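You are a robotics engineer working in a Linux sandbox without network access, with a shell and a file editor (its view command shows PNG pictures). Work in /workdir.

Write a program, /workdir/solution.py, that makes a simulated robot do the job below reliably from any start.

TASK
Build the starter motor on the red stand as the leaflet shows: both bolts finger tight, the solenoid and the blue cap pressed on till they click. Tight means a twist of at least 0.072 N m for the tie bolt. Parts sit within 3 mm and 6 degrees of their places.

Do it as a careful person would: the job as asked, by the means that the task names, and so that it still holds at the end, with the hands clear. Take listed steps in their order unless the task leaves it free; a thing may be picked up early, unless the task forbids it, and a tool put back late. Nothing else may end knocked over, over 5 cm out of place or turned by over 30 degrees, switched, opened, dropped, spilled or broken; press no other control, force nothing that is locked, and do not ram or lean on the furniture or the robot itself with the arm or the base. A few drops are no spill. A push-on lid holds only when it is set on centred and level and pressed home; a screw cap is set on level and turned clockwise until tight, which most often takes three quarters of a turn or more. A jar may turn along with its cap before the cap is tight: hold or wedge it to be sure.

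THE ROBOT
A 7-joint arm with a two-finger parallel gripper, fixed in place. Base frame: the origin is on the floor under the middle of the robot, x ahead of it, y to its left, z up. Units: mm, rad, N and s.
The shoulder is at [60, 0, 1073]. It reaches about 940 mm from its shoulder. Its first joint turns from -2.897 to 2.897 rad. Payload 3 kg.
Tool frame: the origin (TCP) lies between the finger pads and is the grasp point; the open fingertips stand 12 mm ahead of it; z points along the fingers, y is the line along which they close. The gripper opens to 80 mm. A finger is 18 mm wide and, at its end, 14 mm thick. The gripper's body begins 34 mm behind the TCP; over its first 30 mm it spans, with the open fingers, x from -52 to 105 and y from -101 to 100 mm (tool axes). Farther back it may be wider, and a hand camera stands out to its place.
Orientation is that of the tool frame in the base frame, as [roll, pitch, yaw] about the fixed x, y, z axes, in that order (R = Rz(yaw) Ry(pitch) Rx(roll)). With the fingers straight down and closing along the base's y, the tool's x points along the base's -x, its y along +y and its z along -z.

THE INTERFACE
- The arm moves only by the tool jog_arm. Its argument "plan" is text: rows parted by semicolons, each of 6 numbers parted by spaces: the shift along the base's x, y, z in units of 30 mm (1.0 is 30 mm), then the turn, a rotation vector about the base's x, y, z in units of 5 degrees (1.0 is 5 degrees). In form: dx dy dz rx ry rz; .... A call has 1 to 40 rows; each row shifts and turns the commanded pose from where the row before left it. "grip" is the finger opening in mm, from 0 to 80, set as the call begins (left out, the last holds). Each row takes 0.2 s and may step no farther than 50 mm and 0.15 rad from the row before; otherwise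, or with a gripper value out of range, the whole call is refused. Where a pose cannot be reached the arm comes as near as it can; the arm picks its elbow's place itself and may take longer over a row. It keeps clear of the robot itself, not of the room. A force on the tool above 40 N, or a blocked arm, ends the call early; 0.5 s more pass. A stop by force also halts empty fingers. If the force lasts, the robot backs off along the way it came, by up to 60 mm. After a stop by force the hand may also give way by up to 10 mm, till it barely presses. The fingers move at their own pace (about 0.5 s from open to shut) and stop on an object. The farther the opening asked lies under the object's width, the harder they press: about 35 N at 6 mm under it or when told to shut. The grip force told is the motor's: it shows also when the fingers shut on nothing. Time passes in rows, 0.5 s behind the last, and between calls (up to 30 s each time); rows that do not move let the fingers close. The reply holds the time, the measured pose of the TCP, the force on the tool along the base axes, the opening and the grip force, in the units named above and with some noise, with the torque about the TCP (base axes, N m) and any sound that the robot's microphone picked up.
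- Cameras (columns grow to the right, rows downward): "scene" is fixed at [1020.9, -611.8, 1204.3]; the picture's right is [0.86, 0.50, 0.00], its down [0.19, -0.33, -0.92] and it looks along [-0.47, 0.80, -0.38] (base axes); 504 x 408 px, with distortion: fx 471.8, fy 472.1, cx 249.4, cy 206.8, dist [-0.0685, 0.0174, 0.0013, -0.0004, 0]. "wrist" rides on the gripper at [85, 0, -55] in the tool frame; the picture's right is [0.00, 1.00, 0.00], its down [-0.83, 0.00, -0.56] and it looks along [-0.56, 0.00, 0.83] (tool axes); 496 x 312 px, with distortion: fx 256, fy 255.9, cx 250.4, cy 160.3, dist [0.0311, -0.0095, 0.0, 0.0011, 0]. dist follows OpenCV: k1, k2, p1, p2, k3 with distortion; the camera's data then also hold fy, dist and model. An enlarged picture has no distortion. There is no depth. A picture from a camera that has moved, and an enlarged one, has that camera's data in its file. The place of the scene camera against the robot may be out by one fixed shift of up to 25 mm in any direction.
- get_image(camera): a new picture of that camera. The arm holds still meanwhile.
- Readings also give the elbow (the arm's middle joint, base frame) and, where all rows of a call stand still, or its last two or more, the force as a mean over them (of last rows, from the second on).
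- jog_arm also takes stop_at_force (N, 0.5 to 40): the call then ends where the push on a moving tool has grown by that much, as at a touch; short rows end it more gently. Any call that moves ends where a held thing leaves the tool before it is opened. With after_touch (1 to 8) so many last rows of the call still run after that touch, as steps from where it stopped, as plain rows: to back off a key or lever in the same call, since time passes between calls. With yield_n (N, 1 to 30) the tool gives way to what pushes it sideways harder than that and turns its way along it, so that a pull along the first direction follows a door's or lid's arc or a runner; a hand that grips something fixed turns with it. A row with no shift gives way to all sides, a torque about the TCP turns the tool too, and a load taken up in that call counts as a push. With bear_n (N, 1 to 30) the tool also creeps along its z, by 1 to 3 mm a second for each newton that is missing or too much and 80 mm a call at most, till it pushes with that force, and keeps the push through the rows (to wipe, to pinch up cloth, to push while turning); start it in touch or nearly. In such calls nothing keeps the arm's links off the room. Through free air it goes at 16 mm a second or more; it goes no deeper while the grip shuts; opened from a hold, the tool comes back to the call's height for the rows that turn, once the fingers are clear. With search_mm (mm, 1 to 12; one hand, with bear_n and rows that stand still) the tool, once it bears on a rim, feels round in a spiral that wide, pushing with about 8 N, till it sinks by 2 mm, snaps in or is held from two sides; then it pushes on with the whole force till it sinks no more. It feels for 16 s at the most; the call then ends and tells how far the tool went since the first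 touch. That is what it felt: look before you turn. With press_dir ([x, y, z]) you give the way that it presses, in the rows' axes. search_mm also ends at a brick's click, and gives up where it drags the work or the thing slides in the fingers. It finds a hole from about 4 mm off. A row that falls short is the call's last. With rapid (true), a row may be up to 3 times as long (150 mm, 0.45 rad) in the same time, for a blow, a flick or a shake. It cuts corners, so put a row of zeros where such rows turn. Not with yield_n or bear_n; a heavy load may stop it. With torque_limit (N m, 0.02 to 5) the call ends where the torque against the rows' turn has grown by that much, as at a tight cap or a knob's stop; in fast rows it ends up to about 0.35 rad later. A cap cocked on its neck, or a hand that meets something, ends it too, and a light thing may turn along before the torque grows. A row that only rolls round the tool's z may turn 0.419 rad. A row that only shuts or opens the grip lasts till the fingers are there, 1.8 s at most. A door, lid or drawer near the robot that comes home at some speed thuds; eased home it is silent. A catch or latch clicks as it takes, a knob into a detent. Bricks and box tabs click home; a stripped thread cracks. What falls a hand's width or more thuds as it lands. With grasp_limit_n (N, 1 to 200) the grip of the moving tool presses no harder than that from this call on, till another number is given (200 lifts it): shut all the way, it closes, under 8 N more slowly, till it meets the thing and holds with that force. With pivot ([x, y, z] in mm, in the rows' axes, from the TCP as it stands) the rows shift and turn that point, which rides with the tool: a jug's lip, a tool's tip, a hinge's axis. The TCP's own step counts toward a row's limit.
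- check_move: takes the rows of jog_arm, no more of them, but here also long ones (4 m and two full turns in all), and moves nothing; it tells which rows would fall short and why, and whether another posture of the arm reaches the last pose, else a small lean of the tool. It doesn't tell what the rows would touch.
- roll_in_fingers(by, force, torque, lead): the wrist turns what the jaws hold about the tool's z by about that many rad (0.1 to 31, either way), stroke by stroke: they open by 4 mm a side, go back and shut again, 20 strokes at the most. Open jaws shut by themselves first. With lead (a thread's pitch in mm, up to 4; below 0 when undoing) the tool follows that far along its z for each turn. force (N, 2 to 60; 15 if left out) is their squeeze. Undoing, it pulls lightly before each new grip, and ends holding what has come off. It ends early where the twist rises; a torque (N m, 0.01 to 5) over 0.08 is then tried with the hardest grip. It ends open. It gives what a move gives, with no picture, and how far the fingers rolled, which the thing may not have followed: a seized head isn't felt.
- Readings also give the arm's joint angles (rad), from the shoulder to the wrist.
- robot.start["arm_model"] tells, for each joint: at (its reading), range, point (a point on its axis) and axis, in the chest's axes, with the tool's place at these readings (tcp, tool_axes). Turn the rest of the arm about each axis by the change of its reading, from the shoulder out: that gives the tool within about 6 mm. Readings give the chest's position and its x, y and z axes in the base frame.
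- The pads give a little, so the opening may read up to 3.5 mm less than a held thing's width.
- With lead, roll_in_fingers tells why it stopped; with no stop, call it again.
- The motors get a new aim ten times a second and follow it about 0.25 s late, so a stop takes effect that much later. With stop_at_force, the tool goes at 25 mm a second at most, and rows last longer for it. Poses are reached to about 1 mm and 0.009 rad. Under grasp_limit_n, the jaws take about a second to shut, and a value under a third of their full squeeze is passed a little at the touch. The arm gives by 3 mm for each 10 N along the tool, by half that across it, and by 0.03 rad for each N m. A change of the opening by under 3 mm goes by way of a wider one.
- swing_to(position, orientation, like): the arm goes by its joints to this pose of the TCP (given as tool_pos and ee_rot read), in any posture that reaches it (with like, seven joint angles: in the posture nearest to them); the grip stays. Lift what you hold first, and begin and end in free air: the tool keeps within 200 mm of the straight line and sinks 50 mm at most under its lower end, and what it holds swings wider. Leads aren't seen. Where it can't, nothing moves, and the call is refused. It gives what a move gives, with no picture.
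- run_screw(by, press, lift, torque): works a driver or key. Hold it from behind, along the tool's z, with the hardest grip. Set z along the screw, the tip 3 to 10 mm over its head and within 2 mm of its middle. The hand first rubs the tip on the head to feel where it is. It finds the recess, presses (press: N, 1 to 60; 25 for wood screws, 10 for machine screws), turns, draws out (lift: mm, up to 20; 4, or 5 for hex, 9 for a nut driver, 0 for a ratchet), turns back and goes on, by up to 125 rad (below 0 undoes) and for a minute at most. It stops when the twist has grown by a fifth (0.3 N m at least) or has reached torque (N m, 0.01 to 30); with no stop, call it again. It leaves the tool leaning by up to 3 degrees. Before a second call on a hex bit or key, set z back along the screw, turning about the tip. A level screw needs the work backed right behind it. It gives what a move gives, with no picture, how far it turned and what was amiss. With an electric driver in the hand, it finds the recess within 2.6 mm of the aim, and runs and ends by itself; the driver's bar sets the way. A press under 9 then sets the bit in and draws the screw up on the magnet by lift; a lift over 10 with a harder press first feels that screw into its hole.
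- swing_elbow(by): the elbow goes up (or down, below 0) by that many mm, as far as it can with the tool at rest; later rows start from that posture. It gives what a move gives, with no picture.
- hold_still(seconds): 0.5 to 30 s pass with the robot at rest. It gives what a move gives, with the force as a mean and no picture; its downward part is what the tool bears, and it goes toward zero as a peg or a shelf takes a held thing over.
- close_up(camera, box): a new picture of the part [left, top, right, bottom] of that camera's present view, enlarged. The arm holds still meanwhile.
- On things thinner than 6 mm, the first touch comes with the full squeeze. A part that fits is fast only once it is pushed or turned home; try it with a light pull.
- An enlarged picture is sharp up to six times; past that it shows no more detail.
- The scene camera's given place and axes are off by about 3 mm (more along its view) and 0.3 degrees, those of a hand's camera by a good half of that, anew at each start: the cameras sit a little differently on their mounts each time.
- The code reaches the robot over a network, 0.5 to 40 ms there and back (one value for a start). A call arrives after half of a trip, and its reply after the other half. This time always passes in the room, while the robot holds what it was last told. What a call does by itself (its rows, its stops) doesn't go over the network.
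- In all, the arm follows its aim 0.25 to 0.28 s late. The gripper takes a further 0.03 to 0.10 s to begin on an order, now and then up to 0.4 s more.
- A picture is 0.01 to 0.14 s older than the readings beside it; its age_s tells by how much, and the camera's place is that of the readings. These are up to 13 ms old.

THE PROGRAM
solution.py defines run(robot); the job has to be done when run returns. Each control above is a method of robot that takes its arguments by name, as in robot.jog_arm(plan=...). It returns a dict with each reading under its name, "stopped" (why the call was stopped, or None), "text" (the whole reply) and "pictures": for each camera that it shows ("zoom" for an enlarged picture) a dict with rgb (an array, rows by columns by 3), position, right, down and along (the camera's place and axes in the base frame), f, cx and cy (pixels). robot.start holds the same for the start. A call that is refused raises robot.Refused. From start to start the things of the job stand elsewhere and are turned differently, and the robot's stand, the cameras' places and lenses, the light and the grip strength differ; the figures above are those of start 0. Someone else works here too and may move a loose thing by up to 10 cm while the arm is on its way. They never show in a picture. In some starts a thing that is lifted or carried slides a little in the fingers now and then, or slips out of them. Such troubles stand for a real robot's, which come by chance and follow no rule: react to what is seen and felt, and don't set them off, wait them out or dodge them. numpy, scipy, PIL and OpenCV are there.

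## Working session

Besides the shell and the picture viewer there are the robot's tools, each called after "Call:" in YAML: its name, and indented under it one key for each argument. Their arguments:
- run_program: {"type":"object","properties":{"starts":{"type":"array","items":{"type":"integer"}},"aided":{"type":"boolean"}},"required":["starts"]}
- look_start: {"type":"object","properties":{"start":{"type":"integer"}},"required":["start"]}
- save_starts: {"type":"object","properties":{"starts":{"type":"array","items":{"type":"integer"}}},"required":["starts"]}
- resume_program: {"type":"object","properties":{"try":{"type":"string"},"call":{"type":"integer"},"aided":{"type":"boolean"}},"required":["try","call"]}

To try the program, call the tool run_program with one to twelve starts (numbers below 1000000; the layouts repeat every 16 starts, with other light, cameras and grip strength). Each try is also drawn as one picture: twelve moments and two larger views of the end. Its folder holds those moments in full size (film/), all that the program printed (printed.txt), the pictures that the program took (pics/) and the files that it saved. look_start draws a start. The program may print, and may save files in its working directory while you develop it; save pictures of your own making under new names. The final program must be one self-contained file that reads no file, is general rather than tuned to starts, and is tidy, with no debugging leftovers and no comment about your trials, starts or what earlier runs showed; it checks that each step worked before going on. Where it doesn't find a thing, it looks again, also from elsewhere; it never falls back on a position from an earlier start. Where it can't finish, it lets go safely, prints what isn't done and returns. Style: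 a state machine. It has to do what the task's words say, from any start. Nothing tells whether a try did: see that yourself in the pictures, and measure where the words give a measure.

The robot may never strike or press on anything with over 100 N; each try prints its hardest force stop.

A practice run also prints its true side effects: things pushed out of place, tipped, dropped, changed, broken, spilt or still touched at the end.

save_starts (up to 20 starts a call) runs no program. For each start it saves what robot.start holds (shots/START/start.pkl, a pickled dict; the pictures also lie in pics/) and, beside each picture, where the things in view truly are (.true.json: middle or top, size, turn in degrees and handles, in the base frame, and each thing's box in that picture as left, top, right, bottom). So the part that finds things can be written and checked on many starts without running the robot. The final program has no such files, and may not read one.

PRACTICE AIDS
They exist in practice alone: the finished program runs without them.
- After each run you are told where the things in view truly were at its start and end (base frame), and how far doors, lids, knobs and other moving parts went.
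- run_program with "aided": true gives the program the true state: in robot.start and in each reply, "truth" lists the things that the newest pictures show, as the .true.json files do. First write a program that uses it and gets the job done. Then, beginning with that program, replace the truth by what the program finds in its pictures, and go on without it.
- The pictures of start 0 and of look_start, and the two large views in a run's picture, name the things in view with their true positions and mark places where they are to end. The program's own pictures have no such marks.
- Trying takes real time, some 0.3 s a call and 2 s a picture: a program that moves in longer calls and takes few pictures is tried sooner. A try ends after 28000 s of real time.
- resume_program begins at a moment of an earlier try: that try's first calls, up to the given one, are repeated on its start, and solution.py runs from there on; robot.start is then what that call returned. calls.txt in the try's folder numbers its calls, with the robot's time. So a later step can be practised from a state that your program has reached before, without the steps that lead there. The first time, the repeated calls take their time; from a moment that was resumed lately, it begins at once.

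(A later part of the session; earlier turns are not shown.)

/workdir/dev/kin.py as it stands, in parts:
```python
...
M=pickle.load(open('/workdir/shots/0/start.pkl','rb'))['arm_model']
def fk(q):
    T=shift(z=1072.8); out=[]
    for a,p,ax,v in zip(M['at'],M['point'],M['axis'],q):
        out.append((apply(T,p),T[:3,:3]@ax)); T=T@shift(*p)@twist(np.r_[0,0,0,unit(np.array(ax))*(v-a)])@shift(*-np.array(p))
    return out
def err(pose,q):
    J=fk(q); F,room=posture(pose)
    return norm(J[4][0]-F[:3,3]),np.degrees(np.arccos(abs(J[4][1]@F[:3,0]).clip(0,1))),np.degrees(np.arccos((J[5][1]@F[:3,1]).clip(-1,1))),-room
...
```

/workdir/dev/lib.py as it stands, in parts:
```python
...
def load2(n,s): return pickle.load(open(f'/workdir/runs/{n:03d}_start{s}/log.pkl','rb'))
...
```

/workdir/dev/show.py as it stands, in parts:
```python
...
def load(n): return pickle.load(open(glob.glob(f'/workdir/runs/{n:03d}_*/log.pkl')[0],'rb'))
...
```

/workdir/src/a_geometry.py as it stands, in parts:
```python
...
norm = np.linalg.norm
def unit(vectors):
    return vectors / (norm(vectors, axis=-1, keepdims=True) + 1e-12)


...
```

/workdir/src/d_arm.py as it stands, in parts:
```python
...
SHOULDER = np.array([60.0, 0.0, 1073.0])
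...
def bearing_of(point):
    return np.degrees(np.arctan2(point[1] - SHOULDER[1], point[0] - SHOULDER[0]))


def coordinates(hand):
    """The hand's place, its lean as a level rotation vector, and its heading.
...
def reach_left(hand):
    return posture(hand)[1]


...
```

```bash
cd /workdir && for f in dev/build.sh dev/t_log.py dev/t_x.py dev/kin.py dev/snap.py dev/maps.py dev/world.py dev/resume.py dev/s.sh dev/l.sh dev/v.py dev/sub.py dev/t2.py dev/t3.py dev/lib.py; do echo "=== $f"; cat $f; done
```

```text
=== dev/build.sh
#!/bin/bash
# build.sh [tail file]: joins the sources (and a development tail) into solution.py
cd /workdir; cat src/[a-z]_*.py $@ > solution.py; python3 -m py_compile solution.py
=== dev/t_log.py


# ======== development tail: logging, snapshots, resuming
import pickle as _pk, time as _t, traceback as _tb, base64 as _b64, zlib as _z, re as _re
RESUME = None
STOP_AT = None
def _six(T): return ' '.join(f'{v:.2f}' for v in np.r_[T[:3,3],np.degrees(Rotation.from_matrix(T[:3,:3]).as_euler('xyz'))])
class _Log:
    n=0; pic=0; state=''; job=None; f=None; snaps={}; pics=[]; truth=None
def _say(*a):
    print(*a,file=_Log.f,flush=True)
class _Proxy:
    def __init__(s,r): s._r=r; s.start=r.start; s.Refused=r.Refused
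    def __getattr__(s,name):
        fn=getattr(s._r,name)
        def call(**k):
            _Log.n+=1
            r=fn(**k)
            if r.get('truth'): _Log.truth=r['truth']
            if 'tool_pos' in r and name not in('get_image',) and (_Log.state not in('survey','calibrate','find_stand') or r['stopped']):
                kk={a:b for a,b in k.items() if a!='plan'}
                extra=[l for l in r['text'].split('\n') if not _re.match(r'(time_s|tool_pos|ee_rot|ft_force|wrist_torque|gripper_width|grip_force|joint angles|joints allow|mean force|elbow|chest|$)',l)]
                _say(f"    #{_Log.n} {name} {k.get('plan','').count(';')+1} {kk} t={r['time_s']} p={r['tool_pos']} F={r['ft_force']} w={r['gripper_width']} g={r['grip_force']}",' | '.join(extra).replace('the force on the tool changed by as much as was asked; the commanded pose now lies on the row\'s line, as far along as the tool got','TOUCH').replace('the commanded pose is now the measured one','RESET')[:600])
            return r
        return call
_like=likeness
def likeness(pictures,solids,pose,gap=0.8):
    v=_like(pictures,solids,pose,gap); j=_Log.job
    if _Log.state not in('survey','find_stand') and gap<1.4:
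        for p in pictures:
            if not hasattr(p,'num'):
                p.num=len(_Log.pics); _Log.pics.append(dict(jpg=cv2.imencode('.png',p.rgb)[1],f=p.f,middle=p.middle,pose=p.pose,told=p.told,hand=p.screens[0][1] if p.screens else None,w=getattr(p,'w',80),state=_Log.state,n=_Log.n,fits=[]))
            _Log.pics[p.num]['fits'].append((next((k.name for k in KINDS if k.solids is solids),'stand'),pose))
        _say(f'  see {[p.num for p in pictures]} {v:.2f} stand[{_six(inv(j.bench.stand)@pose)}]', f'grip[{_six(inv(j.arm.pose)@pose@j.grasp.grip)}]' if j.held is not None else '')
    return v
_shoot=HandCamera.shoot
def _sh(s,*a,**k):
    p=_shoot(s,*a,**k); p.w=s.arm.opening; return p
HandCamera.shoot=_sh
_note=Arm.note
def _nt(s,reply,*a,**k):
    aim=s.aim; r=_note(s,reply,*a,**k)
    if aim is not None: _Log.errs.append((_Log.n,_Log.state,bool(r),aim,s.pose,s.aim,reply.get('elbow'),reply.get('joint angles')))
    return r
Arm.note=_nt; _Log.errs=[]
_again=Job.again
def _ag(s,state,why,most):
    _say('  AGAIN',why); return _again(s,state,why,most)
Job.again=_ag
def _enc(o):
    if isinstance(o,Kind): return ('K',o.name)
    if isinstance(o,Thing): return ('T',id(o),{k:_enc(v) for k,v in vars(o).items()})
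    if isinstance(o,Grasp): return ('G',dict(vars(o)))
    if isinstance(o,Prism): return ('P',o.corners,o.foot,o.top)
    if isinstance(o,list): return [_enc(x) for x in o]
    return o.copy() if isinstance(o,np.ndarray) else o
def _dec(o,memo):
    if isinstance(o,list): return [_dec(x,memo) for x in o]
    if isinstance(o,tuple) and isinstance(o[0],str):
        if o[0]=='K': return next(k for k in KINDS if k.name==o[1])
        if o[0]=='T': return memo.setdefault(o[1],Thing(**{k:_dec(v,memo) for k,v in o[2].items()}))
        if o[0]=='G': return Grasp(**o[1])
        if o[0]=='P': return Prism(*o[1:])
    return o
def _snap(j):
    b=j.bench
    return dict(state=_Log.state,steps=len(j.steps),aim=j.arm.aim,mount=j.camera.mount,stand=b.stand,
        bench={k:_enc(v) for k,v in vars(b).items() if k not in('chart','stand')},job={k:_enc(getattr(j,k)) for k in('part','grasp','held')})
def _wrap(name):
    fn=getattr(Job,name)
    def state(s):
        _Log.state=name
        if s.bench: _Log.snaps[_Log.n]=_snap(s)
        _say(f'{name.upper()} {s.step.kind.name if s.steps else ""} call={_Log.n} cpu={_t.process_time():.0f} real={_t.time()-_Log.t0:.0f}')
        if STOP_AT and STOP_AT==(name,len(s.steps)): return None
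        if name=='approach': _say(f'  grasp cost {s.grasp.cost:.1f} tilt {180-lean_of(s.grasp.grip):.0f} open {s.grasp.opening}')
        return fn(s)
    setattr(Job,name,state)
_names=list(vars(Job)); 
for _n in _names[_names.index('find_stand'):_names.index('give_up')]:
    if getattr(Job,_n).__code__.co_argcount==1 and _n not in('holds','clicked'): _wrap(_n)
def run(robot):
    _Log.f=open('log.txt','w'); _Log.t0=_t.time()
    try:
        if RESUME: _Log.n=RESUME[0]
        j=_Log.job=Job(_Proxy(robot)); first='find_stand'
        if RESUME:
            d=_pk.loads(_z.decompress(_b64.b64decode(RESUME[1]))); memo={}
            j.steps=j.steps[-d['steps']:]; j.arm.aim=d['aim']; j.arm.samples=6; j.camera.mount=d['mount']; j.bench=Bench(d['stand']); first=RESUME[2] or d['state']
            for k,v in d['bench'].items(): setattr(j.bench,k,_dec(v,memo))
            for k,v in d['job'].items(): setattr(j,k,_dec(v,memo))
        j.run(getattr(j,first))
    except Exception:
        print(_tb.format_exc()[-900:]); _say(_tb.format_exc())
    _say(f'END left={len(_Log.job.steps)} call={_Log.n} cpu={_t.process_time():.0f} real={_t.time()-_Log.t0:.0f}')
    _pk.dump(dict(snaps=_Log.snaps,pics=_Log.pics,errs=_Log.errs),open('log.pkl','wb'))
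=== dev/t_x.py

def run(robot):
    import pickle
    arm=Arm(robot); out=[]; rng=np.random.default_rng(0)
    def plan(path):
        rows = [row_between(*pair) / np.repeat((30, np.radians(5)), 3) for pair in itertools.pairwise(path)]
        return '; '.join(' '.join(f'{value:.5f}' for value in row) for row in rows)
    arm.move(shift(*polar(40,550,1100))@attitude(40))
    for i in range(260):
        b=rng.uniform(0,80); a=rng.uniform(0,2*np.pi); L=rng.uniform(0,90 if i%2 else 50)
        c=np.r_[polar(b,rng.uniform(400,880),rng.uniform(750,900)),L*np.cos(a),L*np.sin(a),b+rng.uniform(-120,210)]
        g=hand_at(c)
        if reach_left(g)<-25: continue
        c0=coordinates(arm.aim); c1=c.copy(); c1[2]=1000
        path=[hand_at(x) for x in np.linspace(c0,c1,25)]+[g]
        r=robot.check_move(plan=plan(path)); out.append(('check',g,r['text']))
        if len(out)<2: print({k:str(v)[:300] for k,v in r.items()})
    for i in range(90):
        b=rng.uniform(20,60); a=rng.uniform(0,2*np.pi); L=rng.uniform(20,90)
        g=hand_at(np.r_[polar(b,rng.uniform(480,600),1010),L*np.cos(a),L*np.sin(a),b+rng.uniform(-100,190)])
        if reach_left(g)<0 or posture(g)[0][2,3]<1000: continue
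        arm.move(shift(*g[:3,3])@attitude(heading_of(g))); arm.move(g); out.append(('move',g,arm.reply['text'],arm.pose,arm.reply['joint angles']))
    pickle.dump(out,open('log.pkl','wb'))
=== dev/kin.py
from snap import *
import pickle,lib
M=pickle.load(open('/workdir/shots/0/start.pkl','rb'))['arm_model']
def fk(q):
    T=shift(z=1072.8); out=[]
    for a,p,ax,v in zip(M['at'],M['point'],M['axis'],q):
        out.append((apply(T,p),T[:3,:3]@ax)); T=T@shift(*p)@twist(np.r_[0,0,0,unit(np.array(ax))*(v-a)])@shift(*-np.array(p))
    return out
def err(pose,q):
    J=fk(q); F,room=posture(pose)
    return norm(J[4][0]-F[:3,3]),np.degrees(np.arccos(abs(J[4][1]@F[:3,0]).clip(0,1))),np.degrees(np.arccos((J[5][1]@F[:3,1]).clip(-1,1))),-room
if __name__=='__main__':
  E=[(e[4],e[7]) for s in (32,34,35,39,40,42,43,44) for e in load2(24,s)['errs'] if e[1] in('take','insert')]
  for w in (1,3,10):
    lib.SWIVEL=w; t=time.time()
    print(w,np.percentile([err(*e) for e in E],[50,90,100],axis=0).ravel(),(time.time()-t)/len(E))
=== dev/snap.py
from lib import *
exec(open('t_log.py').read().split("def _enc")[1].join(["def _enc",""]).split("def _snap")[0])
def bench_at(D,n):
    d=[s for c,s in D['snaps'].items() if c<=n][-1]; memo={}
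    b=Bench(d['stand'])
    for k,v in d['bench'].items(): setattr(b,k,_dec(v,memo))
    return b,_dec(d['job']['part'],memo),_dec(d['job']['grasp'],memo)
if __name__=='__main__':
  for s in (32,34,39,43):
    D=load2(24,s)
    for n,st,stop,aim,pose,*_ in D['errs']:
        if st=='take' and stop:
            b,part,g=bench_at(D,n-1)
            pts=np.vstack([arm_points(pose),apply(pose,finger_points(g.opening))]); res=[]
            for name,solids,T in [('stand',[*STAND,STAND_FOOT],b.stand),('block',BLOCK,b.block),('clutter',b.clutter,b.chart.frame)]+[(t.kind.name,t.kind.solids,t.pose) for t in b.loose if t is not part]:
                d=np.min([so.distance(apply(inv(T),pts)) for so in solids],0); i=d.argmin(); res.append((round(d[i],1),name,apply(inv(pose),pts[i]).round(),apply(inv(T),pts[i]).round()))
            print(s,n,'tilt',round(180-lean_of(pose)),*[f'{a} {b_} {c} {d_};' for a,b_,c,d_ in sorted(res,key=lambda r:r[0])[:3] if a<25])
=== dev/maps.py
from snap import *
RUNS={0:(24,32),1:(23,17),2:(24,34),3:(24,35),4:(23,4),5:(24,37),6:(24,38),7:(24,39),8:(24,40),9:(23,25),10:(24,42),11:(24,43),12:(24,44),13:(24,45)}
def first_bench(l):
    D=load2(*RUNS[l]); c=[c for c,s in D['snaps'].items() if s['state'] in('choose','locate')] or [max(D['snaps'])]
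    return bench_at(D,c[0])[0]
def draw(b,sc=0.42):
    X=np.stack(np.broadcast_arrays(np.arange(-520,660,1/sc)[None],np.arange(339,-260,-1/sc)[:,None],0),-1)
    h=b.relief(0)(apply(b.stand,X))-b.height
    im=cv2.applyColorMap(np.clip(h*1.3,0,255).astype(np.uint8),cv2.COLORMAP_TURBO)[...,::-1].copy()
    for t in b.loose:
        p=apply(inv(b.stand),t.pose[:3,3]); 
        if t.kind not in(BOLT,ARMATURE): cv2.putText(im,t.kind.name.split()[-1][:4] if t.kind not in (RING,BRUSHES) else t.kind.name[:4],(int((p[0]+520)*sc)+5,int((339-p[1])*sc)),0,0.35,(255,255,255),1)
    im[-1]=255; im[:,-1]=255
    return im
if __name__=='__main__':
    B={l:first_bench(l) for l in RUNS}
    mont([draw(b) for b in B.values()],3,labels=[f'{l} sh={apply(inv(b.stand),SHOULDER)[:2].round()} n={len(b.loose)}' for l,b in B.items()])
=== dev/world.py
from lib import *
import json
NAMES={'rewound armature':'armature','dust cap':'blue cap'}
KN={k.name:k for k in KINDS}
def truth(n):
    out=[]
    for f in sorted(glob.glob(f'/workdir/shots/{n}/pics/*.true.json')):
        d=json.load(open(f)); d=d['things'] if isinstance(d,dict) else d
        for t in d:
            if not any(t['name']==o['name'] and t.get('centre')==o.get('centre') for o in out): out.append(t)
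    return out
if __name__=='__main__':
    for t in truth(2):
        if NAMES.get(t['name'],t['name']) not in KN: print({k:v for k,v in t.items() if k!='box'})
    for n in range(16):
        T=truth(n); print(n,sum(NAMES.get(t['name'],t['name']) in KN for t in T),[(t['name'][:8],t.get('centre'),t.get('yaw')) for t in T if t['name'] in('leaflet','tool box','toolbox')])
=== dev/resume.py
"""resume.py RUN START CALL [state] [stopstate stepsleft]: builds solution.py that goes on from that snapshot"""
import sys,pickle,zlib,base64,subprocess,glob
run,start,call=map(int,sys.argv[1:4]); st=sys.argv[4] if len(sys.argv)>4 and sys.argv[4]!='-' else None
d=pickle.load(open(glob.glob(f'/workdir/runs/{run:03d}_start{start}*/log.pkl')[0],'rb'))['snaps'][call]
subprocess.run('/workdir/dev/build.sh dev/t_log.py',shell=True)
s=open('/workdir/solution.py').read()
s=s.replace('RESUME = None',f'RESUME = ({call},{base64.b64encode(zlib.compress(pickle.dumps(d)))!r},{st!r})')
if len(sys.argv)>5: s=s.replace('STOP_AT = None',f'STOP_AT = ({sys.argv[5]!r},{sys.argv[6]})')
open('/workdir/solution.py','w').write(s); print(d['state'],d['steps'])
=== dev/s.sh
#!/bin/bash
# s.sh RUN: the troubles of each start
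for d in /workdir/runs/$(printf %03d $1)_start*; do echo "== $(basename $d)"; python3 - $d/log.txt <<'P'
import sys,re
st='';out=[]
for l in open(sys.argv[1]):
    l=l.rstrip()
    if re.match('[A-Z_]+ ',l) and 'call=' in l: st=re.sub(r' cpu.*','',l).replace('call=','@')
    t=None
    if 'AGAIN' in l and 'bolt does not go in' not in l and 'come tight' not in l: t=l.strip()[6:]
    elif re.search('leant|left the tool|thud|crack|search_mm|RESET|blocked|fell short',l): t=re.sub(r'jog_arm|\{[^}]*\}| t=\S+| g=\S+|F=\[.*?\]','',l).strip().replace('the tool went since the first touch','went').replace('it sank and bears again, or is held from two sides','SANK')[:170]
    elif l.startswith('END') or 'Error' in l: t=l
    if t:
        if out and out[-1][1]==t: out[-1][2]+=1
        else: out.append([st,t,1])
for s,t,n in out: print(' ',s if not t.startswith('END') else '',':',t,f'x{n}' if n>1 else '')
P
done
=== dev/l.sh
#!/bin/bash
grep -E 'see|LOCATE|TIGHTEN|roll_in|stopped|AGAIN|cost|heard|Error|END|leant' /workdir/runs/$(printf %03d $1)_start$2/log.txt | sed -e 's/jog_arm//; s/stopped in row//; s/ g=[0-9.]*//; s/ t=[0-9.]*//; s/the tool went since the first touch/went/; s/it sank and bears again, or is held from two sides/SANK/; s/{[^}]*search[^}]*}/SEARCH/;s/{.stop_at_force.: \([0-9]*\)}/F\1/' | cut -c1-${3:-170}
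=== dev/v.py
"""v.py RUN START pic numbers... [-r raw] : pictures with fitted outlines"""
from lib import *
def pics(run,start):
    D=load2(run,start); out=[]
    for d in D['pics']:
        T=d['told']; p=Picture(dict(rgb=cv2.imdecode(d['jpg'],1),f=d['f'],cx=d['middle'][0],cy=d['middle'][1],position=T[:3,3],right=T[:3,0],down=T[:3,1],along=T[:3,2]),inv(T)@d['pose'],[(finger_boxes(d['w']),d['hand'])] if d['hand'] is not None else [])
        p.d=d; out.append(p)
    return D,out
KN={k.name:k for k in KINDS}
def sol(n): return KN[n].solids if n in KN else STAND
if __name__=='__main__':
    a=sys.argv[1:]; raw='-r' in a; big='-b' in a; a=[int(x) for x in a if x not in('-r','-b')]
    D,P=pics(a[0],a[1]); sel=a[2:]
    ims=[overlay(P[i],[] if raw else [(sol(n),T) for n,T in P[i].d['fits'][-1:]],2 if big else 1,gap=1.2) for i in sel]
    mont(ims,min(len(ims),2 if big else 3 if len(ims)<10 else 4),labels=[f"{i} {P[i].d['state']}" for i in sel])
=== dev/sub.py
def sub(f,a,b,n=1):
    f='/workdir/'+f; s=open(f).read(); assert s.count(a)>=1,(f,a); open(f,'w').write(s.replace(a,b) if n==0 else s.replace(a,b,n))
=== dev/t2.py
from v import *
import json
def filepics(run,start,lo,hi,M):
    P=[]
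    for f in sorted(glob.glob(f'../runs/{run:03d}_start{start}/pics/*_zoom.json')):
        n=int(f.split('/')[-1].split('_')[0])
        if lo<=n<=hi:
            d=json.load(open(f)); d['rgb']=cv2.imread(f[:-4]+'png')[...,::-1].copy(); P.append((n,d))
    return P
if __name__=='__main__':
    D,_=pics(13,3); s=D['snaps'][61]
    P=filepics(13,3,70,140,s['mount']); print({k:v for k,v in P[0][1].items() if k!='rgb'})
    P=[Picture(d,s['mount']) for n,d in P]
    mont([mosaic(P[:len(P)//2],s['stand'],res=1,x=(-400,250),y=(-100,350)),mosaic(P[len(P)//2:],s['stand'],res=1,x=(-400,250),y=(-100,350))],2)
=== dev/t3.py
from t1 import *
for r in (16,20):
    D,P=pics(r,4)
    for c,s in D['snaps'].items():
        if s['state']=='carry':
            b,j=restore(s); t=j['part']; t0=time.time()
            g=plan_grasp(b,t,b.stand@shift(*LEAFLET[-s['steps']].seat)); t1=time.time()
            goal=shift(z=t.kind.entry+8)@j['grasp'].place@inv(j['held'])
            R=rows_along(low_route(b,s['aim'],goal,t,j['held']),22); t2=time.time(); H=high_route(b,goal,s['aim'])
            print(t.kind.name,round(g.cost,1),round(t1-t0,1),round(t2-t1,1),round(time.time()-t2,1),[round((p@j['held'])[2,3]-740) for p in R],max(norm(rotation_between(*q)) for q in itertools.pairwise(R)).round(3))
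=== dev/lib.py
import glob,sys,time
from show import *
for f in sorted(glob.glob('/workdir/src/[a-y]_*.py')): exec(compile(open(f).read(),f,'exec'))
np.set_printoptions(suppress=True,linewidth=200,precision=2)
def overlay(p,things,sc=2,flip=True,gap=0.8):
    im=cv2.resize(p.rgb,None,fx=sc,fy=sc,interpolation=cv2.INTER_CUBIC)
    for solids,pose in things:
        for u,v in p.outline(solids,pose,gap)[1]:
            x,y=int(round((u+.5)*sc-.5)),int(round((v+.5)*sc-.5)); im[y,x]=(0,255,0)
    return im[::-1,::-1] if flip else im
def six(T): return np.r_[T[:3,3],np.degrees(Rotation.from_matrix(T[:3,:3]).as_rotvec())]
def refine_shape(P,solids,poses,reach=0.6,skip=(),tie=True):
    """returns new solids with each lathe vertex refitted"""
    if not isinstance(poses,list): poses=[poses]*len(P)
    O=[p.outline(solids,T,0.5) for p,T in zip(P,poses)]
    M=[]
    for p,T,(pts,px,n) in zip(P,poses,O):
        if len(pts)<5: continue
        sc=p.scale_at(apply(T,pts)).mean(); re=max(reach*sc,1.2)
        off,w=p.nearest_edges(px,n,re); w=w/(1+(off/(0.7*re))**2)**2
        J=np.stack([((p.project(apply(T,pts+e*0.01))-px)*n).sum(1)/0.01 for e in np.eye(3)],1)
        M.append(np.c_[pts,J,off,w,p.agreement(px,n)])
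    M=np.vstack(M); out=[]; info=[]
    for si,s in enumerate(solids):
        if si in skip: out.append(s); continue
        if isinstance(s,Prism):
            txt=''
            for nn,o in zip(s.normals,s.offsets):
                m=(abs(M[:,:2]@nn-o)<1e-3)&(abs(s.distance(M[:,:3]))<1e-3)&(abs(M[:,2]-s.top)<1e-3)
                A=np.c_[M[m,3:5]@nn,M[m,5]];w=M[m,7]
                d=np.linalg.solve(A.T@(A*w[:,None])+np.eye(2)*20,A.T@(w*M[m,6])); txt+=f' n{nn} {o+d[0]:.2f} z{s.top+d[1]:.2f} ({M[m,8].mean() if m.any() else 0:.1f})'
            info.append(txt); out.append(s); continue
        rel=M[:,:2]-s.at; r=norm(rel,axis=1); Jr=(M[:,3:5]*rel).sum(1)/np.maximum(r,1e-6)
        n=len(s.section); A=np.eye(2*n+2)*30; b=np.zeros(2*n+2); q=[]
        for i,(ri,zi) in enumerate(s.section):
            j=(i+1)%n; rj,zj=s.section[j]
            m=(abs(r-ri)<1e-3)&(abs(M[:,2]-zi)<1e-3); q.append((M[m,8].mean() if m.any() else 0,m.sum()))
            if ri==rj: m|=(abs(r-ri)<1e-3)&(M[:,2]>min(zi,zj)+1e-3)&(M[:,2]<max(zi,zj)-1e-3)
            B=np.zeros((m.sum(),2*n+2)); B[:,2*i]=Jr[m]; B[:,2*i+1]=M[m,5]
            if s.at.any(): B[:,-2:]=M[m,3:5]
            A+=B.T@(B*M[m,7:8]); b+=B.T@(M[m,7]*M[m,6])
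            for k in (0,1):
                if s.section[i,k]==s.section[j,k]:
                    v=np.zeros(2*n+2); v[2*i+k]=1; v[2*j+k]=-1; A+=1e10*np.outer(v,v)
        d=np.linalg.solve(A,b); sec=np.round(s.section+d[:-2].reshape(-1,2)+1e-4,2); sec[s.section[:,0]==0,0]=0
        for i in range(n):
            for k in (0,1):
                if s.section[i,k]==s.section[i-1,k]: sec[i,k]=sec[i-1,k]
        out.append(Lathe(*sec,at=np.round(s.at+d[-2:],2)))
        info.append(' '.join(f'({a:g},{b_:g})'+(f'[{qq[0]:.1f}]' if qq[1] else '') for (a,b_),qq in zip(sec,q))+f' at {out[-1].at}')
    return out,info
def section_map(P,T,rmax,z0,z1,at=(0,0),res=0.1,solids=None):
    r=np.arange(0,rmax,res); z=np.arange(z1,z0,-res); acc=0
    for p in P:
        for a in np.radians(np.arange(0,360,6)):
            X=np.stack(np.broadcast_arrays(at[0]+r*np.cos(a),at[1]+r*np.sin(a),z[:,None]),-1)
            px=p.project(apply(T,X)); t=p.project(apply(T,X+0.1*np.array([-np.sin(a),np.cos(a),0])))-px
            t/=norm(t,axis=2)[...,None]; e=sample(p.edge_field,px)
            acc=acc-(e[...,0]*(t[...,0]**2-t[...,1]**2)+e[...,1]*2*t[...,0]*t[...,1])
    return (np.clip(acc/acc.max(),0,1)**2*255).astype(np.uint8)
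def load2(n,s): return pickle.load(open(f'/workdir/runs/{n:03d}_start{s}/log.pkl','rb'))
def mosaic(P,S,z=0,res=2.0,x=(-620,720),y=(-340,400)):
    X=apply(S,np.stack(np.broadcast_arrays(np.arange(*x,res)[None],np.arange(y[1],y[0],-res)[:,None],z),-1))
    out=np.zeros(X.shape,np.uint8); best=np.full(X.shape[:2],1e9)
    for p in P:
        px=p.project(X); d=norm((px-[248,156])/[248,156],axis=2)+1e10*~p.holds(px)
        m=d<best; best[m]=d[m]; out[m]=sample(cv2.GaussianBlur(p.rgb,(0,0),0.5*res),px)[m]
    return out
```

```bash
cd /workdir && diff tmp/src_v1/d_arm.py src/d_arm.py; nproc; free -g
```

```text
19,20c19,25
< def heading_of(hand):
<     """The hand's heading, counted so that the last joint's stop is never crossed."""
---
> def coordinates(hand):
>     """The hand's place, its lean as a level rotation vector, and its heading.
> 
>     The heading is counted so that the last joint's stop is never crossed.
>     """
>     x, y, z = hand[:3, 2]
>     lean = np.array([y, -x, 0]) * np.arctan2(np.hypot(x, y), -z) / (np.hypot(x, y) + 1e-12)
22c27,69
<     return middle + wrap(np.degrees(np.arctan2(-hand[0, 1], hand[1, 1])) - middle)
---
>     heading = yaw_of(twist(np.r_[0, 0, 0, -lean]) @ hand @ FINGERS_DOWN)
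>     return np.r_[hand[:3, 3], np.degrees(lean[:2]), middle + wrap(heading - middle)]
> 
> 
> def hand_at(place):
>     return twist(np.r_[place[:3], np.radians(place[3:5]), 0]) @ attitude(place[5])
> 
> 
> def heading_of(hand):
>     return coordinates(hand)[5]
> 
> 
> def posture(hand):
>     """The likeliest posture of the arm at this pose of the hand.
> 
>     Returns the frame of the wrist joint (x up the forearm, y to its left), and the room
>     that is left to the nearest limit, in mm or degrees; below 0 the pose is out of reach.
>     """
>     across, along = hand[:3, 1], hand[:3, 2]
>     last = bearing_of(hand[:3, 3]) - heading_of(hand) + np.arange(-90, 91, 3)
>     left = np.outer(np.cos(np.radians(last)), across) + np.outer(np.sin(np.radians(last)), hand[:3, 0])
>     offset = np.cross(left, along)
>     wrist = apply(hand, (0, 0, -207)) + 88 * offset
>     span, home = norm(SHOULDER - wrist, axis=1), unit(SHOULDER - wrist)
>     up = unit((0, 0, 1) - home * home[:, 2:])
>     side = np.cross(home, up)
>     angle = np.arccos(np.clip((span ** 2 + 393 ** 2 - 327 ** 2) / (2 * span * 393), -1, 1)) + 0.21
>     on_home, on_up, on_side = ((left * axis).sum(1) for axis in (home, up, side))
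>     sine = -on_home / np.tan(angle) / np.hypot(on_up, on_side)
>     swivel = np.arcsin(np.clip(sine, -1, 1)) - np.arctan2(on_up, on_side)
>     elbow = up * np.cos(swivel)[:, None] + side * np.sin(swivel)[:, None]
>     forearm = home * np.cos(angle)[:, None] + elbow * np.sin(angle)[:, None]
>     roll = np.degrees(np.arccos(np.clip((np.cross(home, elbow) * left).sum(1), -1, 1)))
>     bend = np.degrees(np.arctan2((forearm * offset).sum(1), -forearm @ along))
>     room = np.min([713 - span, span - 230, 50 - abs(np.degrees(swivel)), 140 - roll, bend + 26, 170 - bend,
>                    last + 198, 108 - last, 100 * (1 - abs(sine))], 0)
>     best = np.argmin(SWIVEL * np.degrees(swivel) ** 2 + roll ** 2 + 1000 * np.maximum(3 - room, 0))
>     frame = shift(*wrist[best])
>     frame[:3, :3] = np.column_stack([forearm[best], left[best], np.cross(forearm[best], left[best])])
>     return frame, room[best]
> 
> 
> SWIVEL = 3
26,46c73
<     """How much farther the arm could stretch at this pose; below 0 where it cannot get there."""
<     if not -100 < heading_of(hand) - bearing_of(hand[:3, 3]) < 190:
<         return -100
<     way = apply(hand, (0, 0, -207)) - SHOULDER
<     along = way @ hand[:3, 2]
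<     stretch = np.hypot(along, np.sqrt(way @ way - along ** 2) - 88)
<     return min(708 - stretch, stretch - 230)
< 
< 
< def forearm_of(hand):
<     """The frame of the wrist joint, with x up the forearm and y to its left, when the elbow is up."""
<     wrist = last_joint = apply(hand, (0, 0, -207))
<     for _ in range(3):
<         span, home = norm(SHOULDER - wrist), unit(SHOULDER - wrist)
<         angle = np.arccos(np.clip((span ** 2 + 393 ** 2 - 327 ** 2) / (2 * span * 393), -1, 1)) + 0.21
<         forearm = home * np.cos(angle) + unit((0, 0, 1) - home * home[2]) * np.sin(angle)
<         wrist = last_joint + 88 * unit(forearm - hand[:3, 2] * (forearm @ hand[:3, 2]))
<     left = unit(np.cross(hand[:3, 2], forearm))
<     frame = shift(*wrist)
<     frame[:3, :3] = np.column_stack([forearm, left, np.cross(forearm, left)])
<     return frame
---
>     return posture(hand)[1]
57,71d83
< def blend(start, goal, share):
<     """The hand's pose that share of the way from start to goal."""
<     swing = heading_of(goal) - heading_of(start)
<     rest = rotation_between(start, turn('z', -swing) @ goal)
<     pose = turn('z', swing * share) @ twist(np.r_[0, 0, 0, rest * share]) @ start
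<     pose[:3, 3] = start[:3, 3] + (goal - start)[:3, 3] * share
<     return pose
< 
< 
< def rows_needed(start, goal, step):
<     swing = heading_of(goal) - heading_of(start)
<     angle = abs(np.radians(swing)) + norm(rotation_between(start, turn('z', -swing) @ goal))
<     return max(norm((goal - start)[:3, 3]) / step, angle / 0.11, 1e-6)
< 
< 
74c86,89
<     marks = np.cumsum([0, *(rows_needed(*pair, step) for pair in itertools.pairwise(corners))])
---
>     places = np.array([coordinates(corner) for corner in corners])
>     ways = np.diff(places, axis=0)
>     rows = np.maximum(norm(ways[:, :3], axis=1) / step, (norm(ways[:, 3:5], axis=1) + abs(ways[:, 5])) / 6.5)
>     marks = np.r_[0, np.cumsum(rows + 1e-6)]
77,78c92,93
<     places = np.interp(np.cumsum(speeds[:-1]) / speeds.sum() * marks[-1], marks, np.arange(len(marks)))
<     return [blend(*corners[int(place):int(place) + 2], place % 1) for place in places] + [corners[-1]]
---
>     return [hand_at(place) for place in interp1d(marks / marks[-1], places, axis=0)(
>         np.minimum(np.cumsum(speeds) / speeds.sum(), 1))]
108c123,124
<         self.pose = shift(*reply['tool_pos']) @ turn('xyz', np.degrees(reply['ee_rot']))
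---
>         roll, pitch, yaw = np.degrees(reply['ee_rot'])
>         self.pose = shift(*reply['tool_pos']) @ turn('z', yaw) @ turn('y', pitch) @ turn('x', roll)
2
               total        used        free      shared  buff/cache   available
Mem:               3           0           3           0           0           3
Swap:              0           0           0
```

View /workdir/start0/pics/000_scene.png

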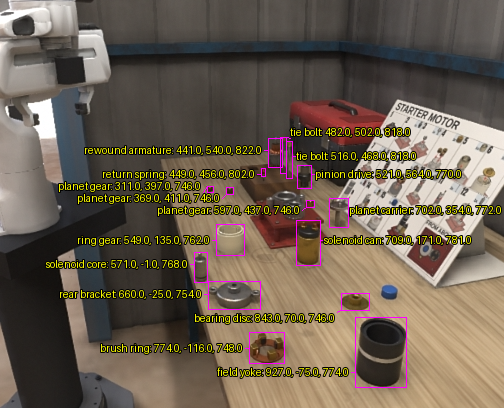

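```bash
cd /workdir/dev && cat > k2.py <<'E'
from kin import *
L=pickle.load(open('/workdir/runs/025_start4/log.pkl','rb'))
print(M['range'] if 'range' in M else M.keys())
import collections
C=[l for l in L if l[0]=='check']; Mv=[l for l in L if l[0]=='move']
print(len(C),len(Mv))
for _,g,t in sorted(C,key=lambda l:reach_left(l[1])):
    c=coordinates(g); ok='every row is in reach' in t
    r=reach_left(g)
    if (r<0 and ok) or (r>=0 and not ok): print(round(r,1),'rad',round(norm(g[:2,3]-SHOULDER[:2])),'lean',round(norm(c[3:5])),'hd',round(c[5]-bearing_of(g[:3,3])),t[:260].replace('\n',' '))
print(sum('every row' in t for _,g,t in C if reach_left(g)>=0),sum(1 for _,g,t in C if reach_left(g)>=0))
for _,g,t,p,q in Mv:
    c=coordinates(g)
    print('lean',round(norm(c[3:5])),'hd',round(c[5]-bearing_of(g[:3,3])),'miss',norm((p-g)[:3,3]).round(1),np.round(err(p,q),0),np.degrees(q).round(0))
E
python3 k2.py
```

```text
[[-2.86234, 2.86234], [-1.72788, 1.72788], [-2.86234, 2.86234], [0.10472, 3.03687], [-2.86234, 2.86234], [-0.57596, 3.12414], [-3.64774, 2.07694]]
204 76
-23.1 rad 849 lean 49 hd -119 every row is in reach
-20.4 rad 447 lean 54 hd 197 every row is in reach
-19.7 rad 431 lean 87 hd -45 every row is in reach
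-16.7 rad 577 lean 61 hd 66 every row is in reach
-12.8 rad 572 lean 47 hd -14 every row is in reach
-9.9 rad 698 lean 77 hd 107 every row is in reach
-8.8 rad 806 lean 68 hd 127 every row is in reach
-7.9 rad 782 lean 66 hd -77 every row is in reach
-7.4 rad 548 lean 70 hd 165 every row is in reach
-4.5 rad 833 lean 83 hd -13 every row is in reach
-4.0 rad 648 lean 52 hd 173 every row is in reach
-2.0 rad 492 lean 33 hd -119 every row is in reach
-1.4 rad 414 lean 31 hd -115 every row is in reach
-0.1 rad 494 lean 63 hd 101 every row is in reach
178 178
lean 22 hd -40 miss 1.2 [  6.   4.   4. -47.] [ 30.   7.  26. 118. -17.  74.  53.]
lean 62 hd 28 miss 1.4 [ 12.  18.   8. -34.] [ 43.  13.  34. 123. -68.  83.  25.]
lean 54 hd -24 miss 1.5 [  3.   1.   1. -45.] [ 17.  35.  13.  81.  10. 116.  22.]
lean 60 hd 144 miss 2.7 [37. 10. 23. -4.] [ 100.  -56.  -88.  147.    8.   17. -171.]
lean 32 hd -32 miss 2.9 [ 32.   4.  22. -33.] [ 49. -12. -14. 153. -34.   9.  59.]
lean 43 hd 150 miss 3.0 [ 23.  14.  15. -29.] [ 86.   6. -27. 128. -62.  36. -95.]
lean 89 hd -43 miss 3.4 [ 11.  16.   7. -16.] [101.  41. -51. 111. -52.  83.  84.]
lean 20 hd 179 miss 2.5 [  4.   2.   3. -34.] [  66.    8.  -23.  120.  -21.   53. -161.]
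lean 53 hd 42 miss 1.8 [112.  28.  79. -13.] [  79.    0.  -25.  135. -101.   24.   49.]
lean 44 hd 36 miss 2.1 [ 14.  15.   9. -39.] [ 48.  13. -37. 118.  59.  67. -82.]
lean 57 hd 85 miss 1.9 [ 10.  13.   7. -37.] [  50.    5.  -43.  131.   65.   73. -140.]
lean 30 hd 65 miss 2.1 [  4.   3.   3. -48.] [ 60.  16. -25. 106. -10.  84. -58.]
lean 80 hd -57 miss 2.2 [ 11.  22.   7. -28.] [ 42.  25. -24. 112.  78. 101.   3.]
lean 49 hd -34 miss 1.4 [ 17.  14.  11. -43.] [ 43.  23. -35. 103.  38. 102.   8.]
lean 35 hd -66 miss 1.9 [ 14.  11.   9. -41.] [ 61.  16. -27. 111.  45.  69.  33.]
lean 34 hd -29 miss 2.3 [  7.   5.   5. -40.] [ 69.   6. -27. 123. -35.  63.  58.]
lean 82 hd 123 miss 1.4 [  7.  10.   5. -32.] [  33.   39.   -4.   87.   61.  114. -152.]
lean 24 hd 67 miss 1.7 [  8.   5.   5. -47.] [ 63.  23. -14.  95.  17.  84. -78.]
lean 43 hd 186 miss 1.2 [ 89.   7.  61. -19.] [  53.    6.  -39.  133.  -73.    0. -118.]
lean 45 hd 112 miss 2.2 [ 42.   7.  28. -11.] [ 115.  -19.  -67.  156.   27.  -15. -142.]
lean 44 hd -10 miss 2.3 [ 18.  15.  12. -31.] [ 44. -11. -10. 146.  63.  43. -46.]
lean 57 hd 175 miss 2.2 [  4.   2.   3. -23.] [  47.   30.   -9.   88.    1.  118. -178.]
lean 62 hd -7 miss 1.7 [ 14.  19.   9. -35.] [ 39.  21. -31. 111.  64.  93. -39.]
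lean 32 hd 30 miss 1.5 [ 12.   9.   8. -40.] [ 62.  12. -15. 114.  39.  66. -60.]
lean 53 hd -35 miss 0.9 [87. 30. 59. -9.] [ 82.   4. -37. 132. -92.  28. 118.]
lean 37 hd 75 miss 1.7 [ 14.  12.  10. -43.] [  59.   18.  -33.  107.   39.   84. -102.]
lean 30 hd 126 miss 2.3 [  5.   3.   3. -47.] [  84.   23.  -23.   97.  -10.   85. -120.]
lean 80 hd -1 miss 2.1 [  1.   1.   0. -19.] [103.  19. -33. 123. -66.  83.  58.]
lean 88 hd -3 miss 2.0 [ 1. 35.  1. -8.] [ 94.  19. -65. 139.  99. 103. -78.]
lean 46 hd -4 miss 2.0 [ 20.  22.  14. -35.] [ 93.  17. -57. 119.  62.  77. -43.]
lean 61 hd -68 miss 2.7 [ 27.  20.  18. -46.] [ 77.  44. -47.  81.  44. 129.  42.]
lean 42 hd 158 miss 1.5 [114.  11.  81. -15.] [ 44.  -4. -23. 142. -94.  -1. -74.]
lean 28 hd 130 miss 1.7 [  2.   1.   1. -46.] [  77.    7.  -14.  118.  -21.   73. -113.]
lean 47 hd 90 miss 1.6 [ 84.  22.  57. -21.] [  52.    5.  -15.  130.   85.   21. -165.]
lean 76 hd -14 miss 1.1 [  4.   5.   3. -38.] [ 65.  24. -14. 110. -52. 100.  50.]
lean 68 hd 142 miss 2.1 [  1.   0.   0. -36.] [  55.   43.    2.   71.    2.  134. -142.]
lean 22 hd 136 miss 2.6 [  5.   3.   3. -45.] [  44.    4.   -6.  121.  -15.   72. -124.]
lean 28 hd 15 miss 1.9 [  0.   1.   1. -48.] [ 59.  17.  -1. 102.  -1.  89. -14.]
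lean 43 hd 118 miss 1.6 [  6.   4.   4. -46.] [  39.   16.   -9.  107.   22.   96. -134.]
lean 39 hd -31 miss 1.3 [ 19.  12.  13. -31.] [ 65.   6. -28. 128. -54.  40.  77.]
lean 36 hd 66 miss 2.2 [ 64.   9.  43. -27.] [ 43. -10. -24. 149. -62.   9. -13.]
lean 21 hd 20 miss 2.6 [  6.   4.   4. -43.] [ 58.   4. -30. 124. -23.  57.  -2.]
lean 61 hd 112 miss 2.1 [ 13.  16.   8. -41.] [  54.   15.  -53.  123.   60.   95. -160.]
lean 87 hd 82 miss 2.6 [ 21.  11.  14. -30.] [ 41.  49. -26.  74.  37. 147. -99.]
lean 42 hd 127 miss 2.4 [  7.   4.   4. -45.] [  56.   21.  -33.  103.   -6.   97. -126.]
lean 88 hd 43 miss 2.0 [  5.  23.   3. -14.] [  59.   18.  -44.  132.   87.  105. -115.]
lean 54 hd 96 miss 1.8 [ 23.  14.  15. -34.] [  60.   55.  -51.   66.    3.  116. -109.]
lean 23 hd -82 miss 2.9 [ 43.  38.  28. -39.] [101.  47. -89. 113.  56.  97.  41.]
lean 34 hd -98 miss 1.7 [60. 38. 40. -4.] [122.  82. -97. 133.  64.  59.  64.]
lean 27 hd 43 miss 1.5 [ 65.  20.  44. -42.] [148.  37. -90. 134.  51.  30. -74.]
lean 33 hd -40 miss 2.1 [ 31.  31.  20. -42.] [100.  40. -71. 101.  62.  94.   1.]
lean 43 hd 76 miss 3.3 [ 22.  21.  15. -44.] [  79.   26.  -61.  109.   50.   96. -112.]
lean 41 hd -43 miss 3.7 [ 61.  40.  40. -46.] [106.  65. -89. 105.  28.  96.  15.]
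lean 78 hd 60 miss 3.5 [  8.  27.   6. -21.] [  51.   26.  -54.  122.   86.  105. -122.]
lean 29 hd 59 miss 3.6 [ 35.  23.  23. -47.] [ 82.  49. -66.  85.  22.  94. -76.]
lean 50 hd -54 miss 3.7 [111.  54.  78.  -5.] [116.  50. -95. 141. 118.  47. -24.]
lean 55 hd 44 miss 3.3 [ 56.  36.  37. -42.] [ 98.  76. -86.  83.  23. 102. -69.]
lean 42 hd -23 miss 2.8 [ 46.  36.  31. -48.] [ 78.  60. -80.  85.  52. 125. -13.]
lean 60 hd -4 miss 3.5 [ 41.  32.  27. -44.] [ 55.  55. -68.  83.  54. 137. -33.]
lean 33 hd 143 miss 2.5 [ 16.  14.  11. -30.] [  92.   11.  -74.  124.   44.   71. -178.]
lean 70 hd 188 miss 2.7 [19. 12. 12. -4.] [  29.   39.  -25.   82.   33.  131. -206.]
lean 41 hd 58 miss 4.1 [ 17.  14.  11. -34.] [  65.    1.  -53.  131.   56.   52. -105.]
lean 24 hd 182 miss 3.0 [ 19.  14.  13. -10.] [  61.   25.  -40.   98.   28.   85. -201.]
lean 70 hd 30 miss 2.5 [ 14.  25.   9. -35.] [ 62.  31. -46. 108.  75. 107. -78.]
lean 68 hd 67 miss 2.9 [ 14.  26.  10. -37.] [  43.   30.  -49.  109.   75.  105. -116.]
lean 27 hd 66 miss 2.7 [ 27.  11.  18. -38.] [119.  27. -87. 131.   3.  36. -62.]
lean 71 hd -54 miss 1.2 [ 31.  24.  20. -44.] [ 57.  46. -51.  86.  52. 136.  22.]
lean 27 hd -71 miss 2.2 [ 64.  33.  43. -15.] [141.  56. -95. 132.  37.  54.  50.]
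lean 45 hd 35 miss 2.9 [ 68.  48.  45. -19.] [ 162.   28. -113.  146.   93.   50. -108.]
lean 45 hd 104 miss 3.5 [ 40.  21.  26. -37.] [160.  40. -95. 140.  -8.  36. -89.]
lean 23 hd -7 miss 4.0 [ 60.  25.  40. -41.] [145.  43. -99. 140.  38.  40. -15.]
lean 59 hd 64 miss 3.8 [ 35.  25.  23. -38.] [116.  52. -75. 109.  -7.  74. -60.]
lean 56 hd 117 miss 3.2 [ 40.  24.  27. -46.] [ 160.  -52. -113.   90.  -10.  113.  -97.]
lean 75 hd -2 miss 3.2 [89. 29. 61. -7.] [133. -76. -94. 153.  -8.   5. -27.]
lean 59 hd -7 miss 3.1 [ 83.  36.  56. -21.] [ 93. -62. -88. 151. -12.  17.  -6.]
lean 46 hd -24 miss 2.4 [33.  6. 21. -9.] [ 94.  -5. -58. 154. -29. -18.  45.]
```

```bash
cd /workdir/dev && cat > k3.py <<'E'
from kin import *
L=pickle.load(open('/workdir/runs/025_start4/log.pkl','rb'))
Mv=[l for l in L if l[0]=='move'][:47]
for w in (0.5,1,2,3,6,20):
    lib.SWIVEL=w
    E=np.array([err(p,q) for _,g,t,p,q in Mv if np.degrees(q[5])>35]); print(w,np.percentile(E,[50,90,100],axis=0)[:,:3].ravel())
def swivel(q):
    J=fk(q); w=J[4][0]; e=J[3][0]; home=unit(w-SHOULDER); up=unit((0,0,1)-home*home[2]); d=e-SHOULDER
    return np.degrees(np.arctan2(d@np.cross(home,up),d@up))
for r,s in ((23,4),(24,35),(24,44),(24,38)):
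    E=load2(r,s)['errs']
    print(s,[round(swivel(e[7])) for e in E if e[1]=='take' and e[7] is not None][::5])
    print(s,[round(swivel(e[7])) for e in E if e[1]=='release' and e[7] is not None][::2])
E
python3 k3.py; python3 maps.py 2>&1 | tail -3
```

```text
0.5 [23.57 19.83 15.63 43.8  39.72 29.22 58.19 53.54 38.74]
1 [17.72 14.37 12.03 32.92 32.73 21.89 50.03 53.54 32.9 ]
2 [ 8.92 10.58  6.01 24.24 22.31 16.25 36.59 34.71 23.9 ]
3 [ 7.85 10.58  5.05 20.57 20.49 13.78 26.87 34.71 17.76]
6 [ 5.96  5.77  3.92 12.71 16.33  8.25 27.96 34.71 18.45]
20 [ 3.22  3.27  2.39 12.28 16.29  7.8  27.96 34.71 18.45]Traceback (most recent call last):
  File "/workdir/dev/k3.py", line 12, in <module>
    print(s,[round(swivel(e[7])) for e in E if e[1]=='take' and e[7] is not None][::5])
                                                                ~^^^
IndexError: tuple index out of range
```

View /workdir/tmp/m.png

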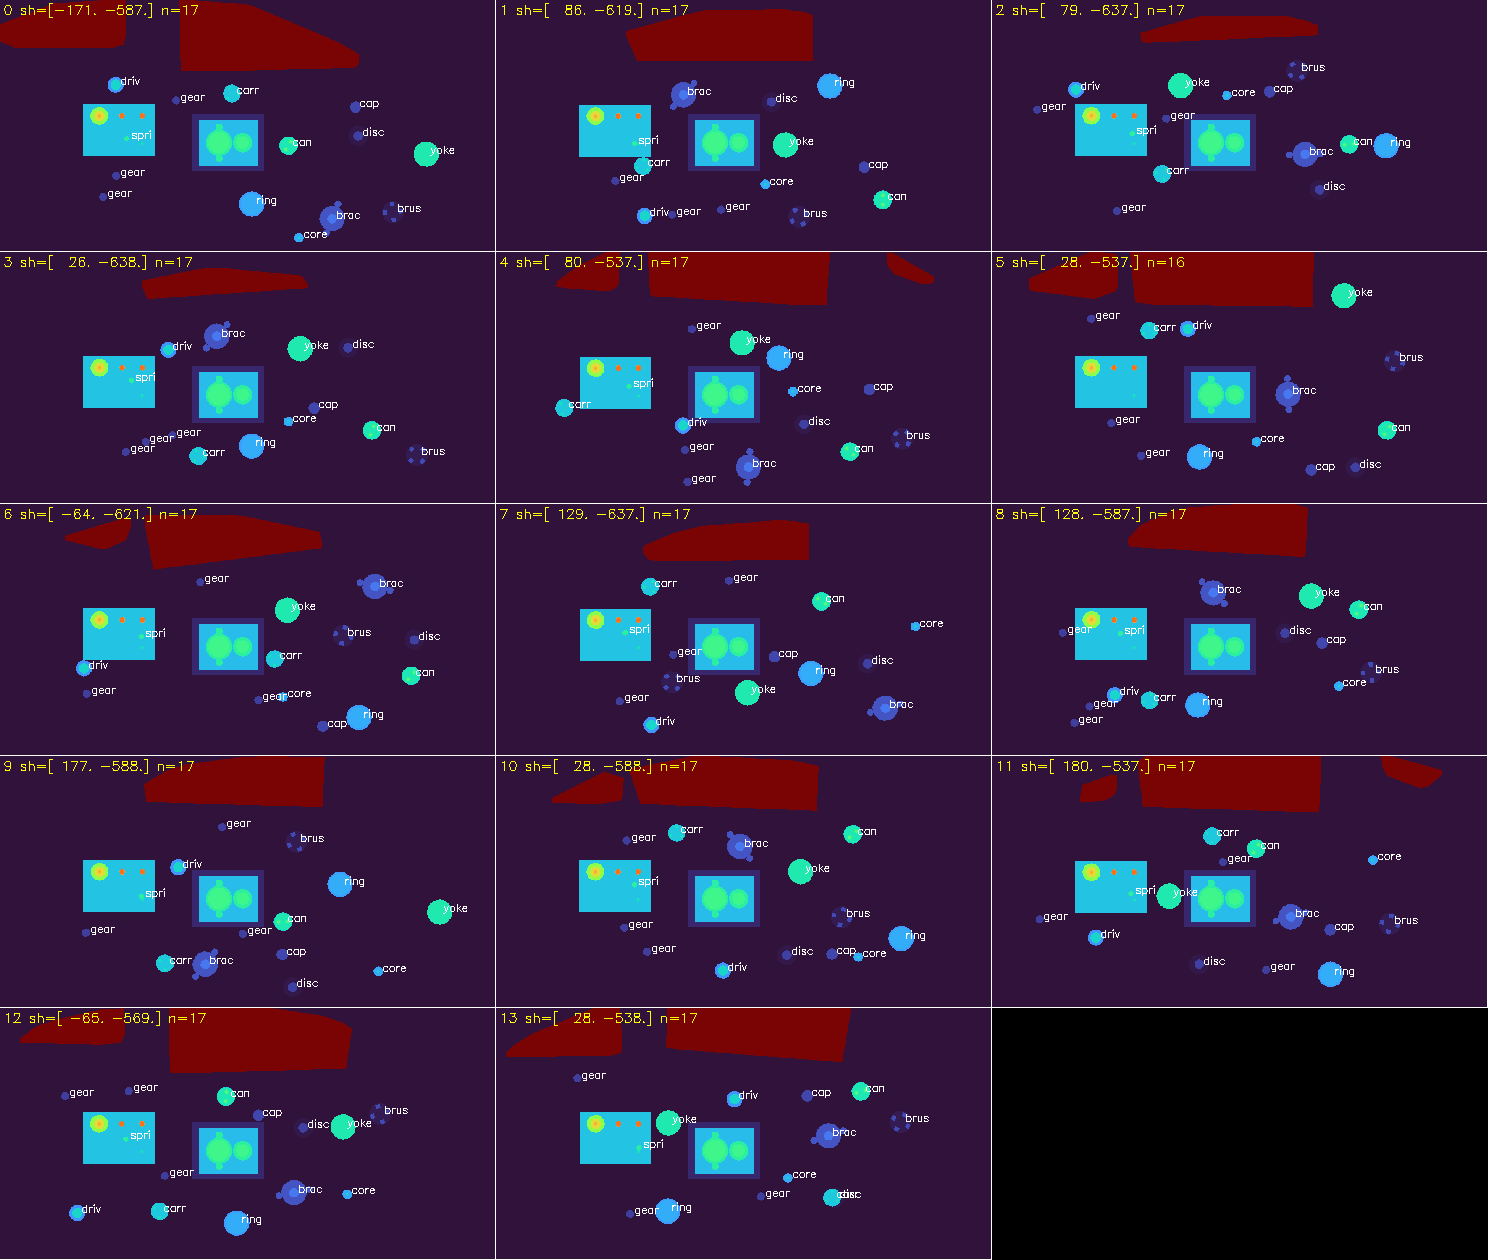

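```bash
cd /workdir/dev && sed -i 's/((23,4),(24,35),(24,44),(24,38))/((24,35),(24,44),(24,38))/; s/for w in (0.5,1,2,3,6,20)/for w in (20,100)/' k3.py && cat >> k3.py <<'E'
print([ (round(swivel(q)),round(np.degrees(q[5]))) for l in L if l[0]=='move' for q in [l[4]]])
E
python3 k3.py
```

```text
20 [ 3.22  3.27  2.39 12.28 16.29  7.8  27.96 34.71 18.45]
100 [ 3.71  4.03  2.5  13.6  13.42  8.68 27.96 27.32 18.45]
35 [19, 6, 12, 8, 14, 12, 11, 35, 23, 22, 29, 26, 20, 10, 10]
35 [7, 7, 10, 3, 24, 19, 19, 20, 18, 22, 26, 22, 6]
44 [13, 7, 20, 16]
44 [8, 7, 9, -20]
38 [13, 13, 14, 12, 4, 8, 9, 8, 8, 7, -173]
38 [10, 9, 12, 4, -27, -5]
[(3, 74), (7, 83), (7, 116), (56, 17), (3, 9), (-3, 36), (-31, 83), (-3, 53), (0, 24), (-8, 67), (-3, 73), (-7, 84), (-10, 101), (-13, 102), (-7, 69), (-3, 63), (-3, 114), (-5, 84), (-4, 0), (17, -15), (2, 43), (-5, 118), (-11, 93), (-3, 66), (-2, 28), (-10, 84), (-9, 85), (-11, 83), (-18, 103), (-15, 77), (-31, 129), (2, -1), (-2, 73), (-1, 21), (-6, 100), (2, 134), (0, 72), (0, 89), (-2, 96), (-3, 40), (4, 9), (-2, 57), (-12, 95), (-19, 147), (-12, 97), (-13, 105), (-40, 116), (-51, 97), (-84, 59), (-38, 30), (-39, 94), (-23, 96), (-68, 96), (-21, 105), (-45, 94), (-51, 47), (-77, 102), (-61, 125), (-51, 137), (-11, 71), (-16, 131), (-1, 52), (-17, 85), (-22, 107), (-22, 105), (-27, 36), (-35, 136), (-58, 54), (-27, 50), (-41, 36), (-44, 40), (-50, 74), (47, 113), (76, 5), (62, 17), (4, -18)]
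```

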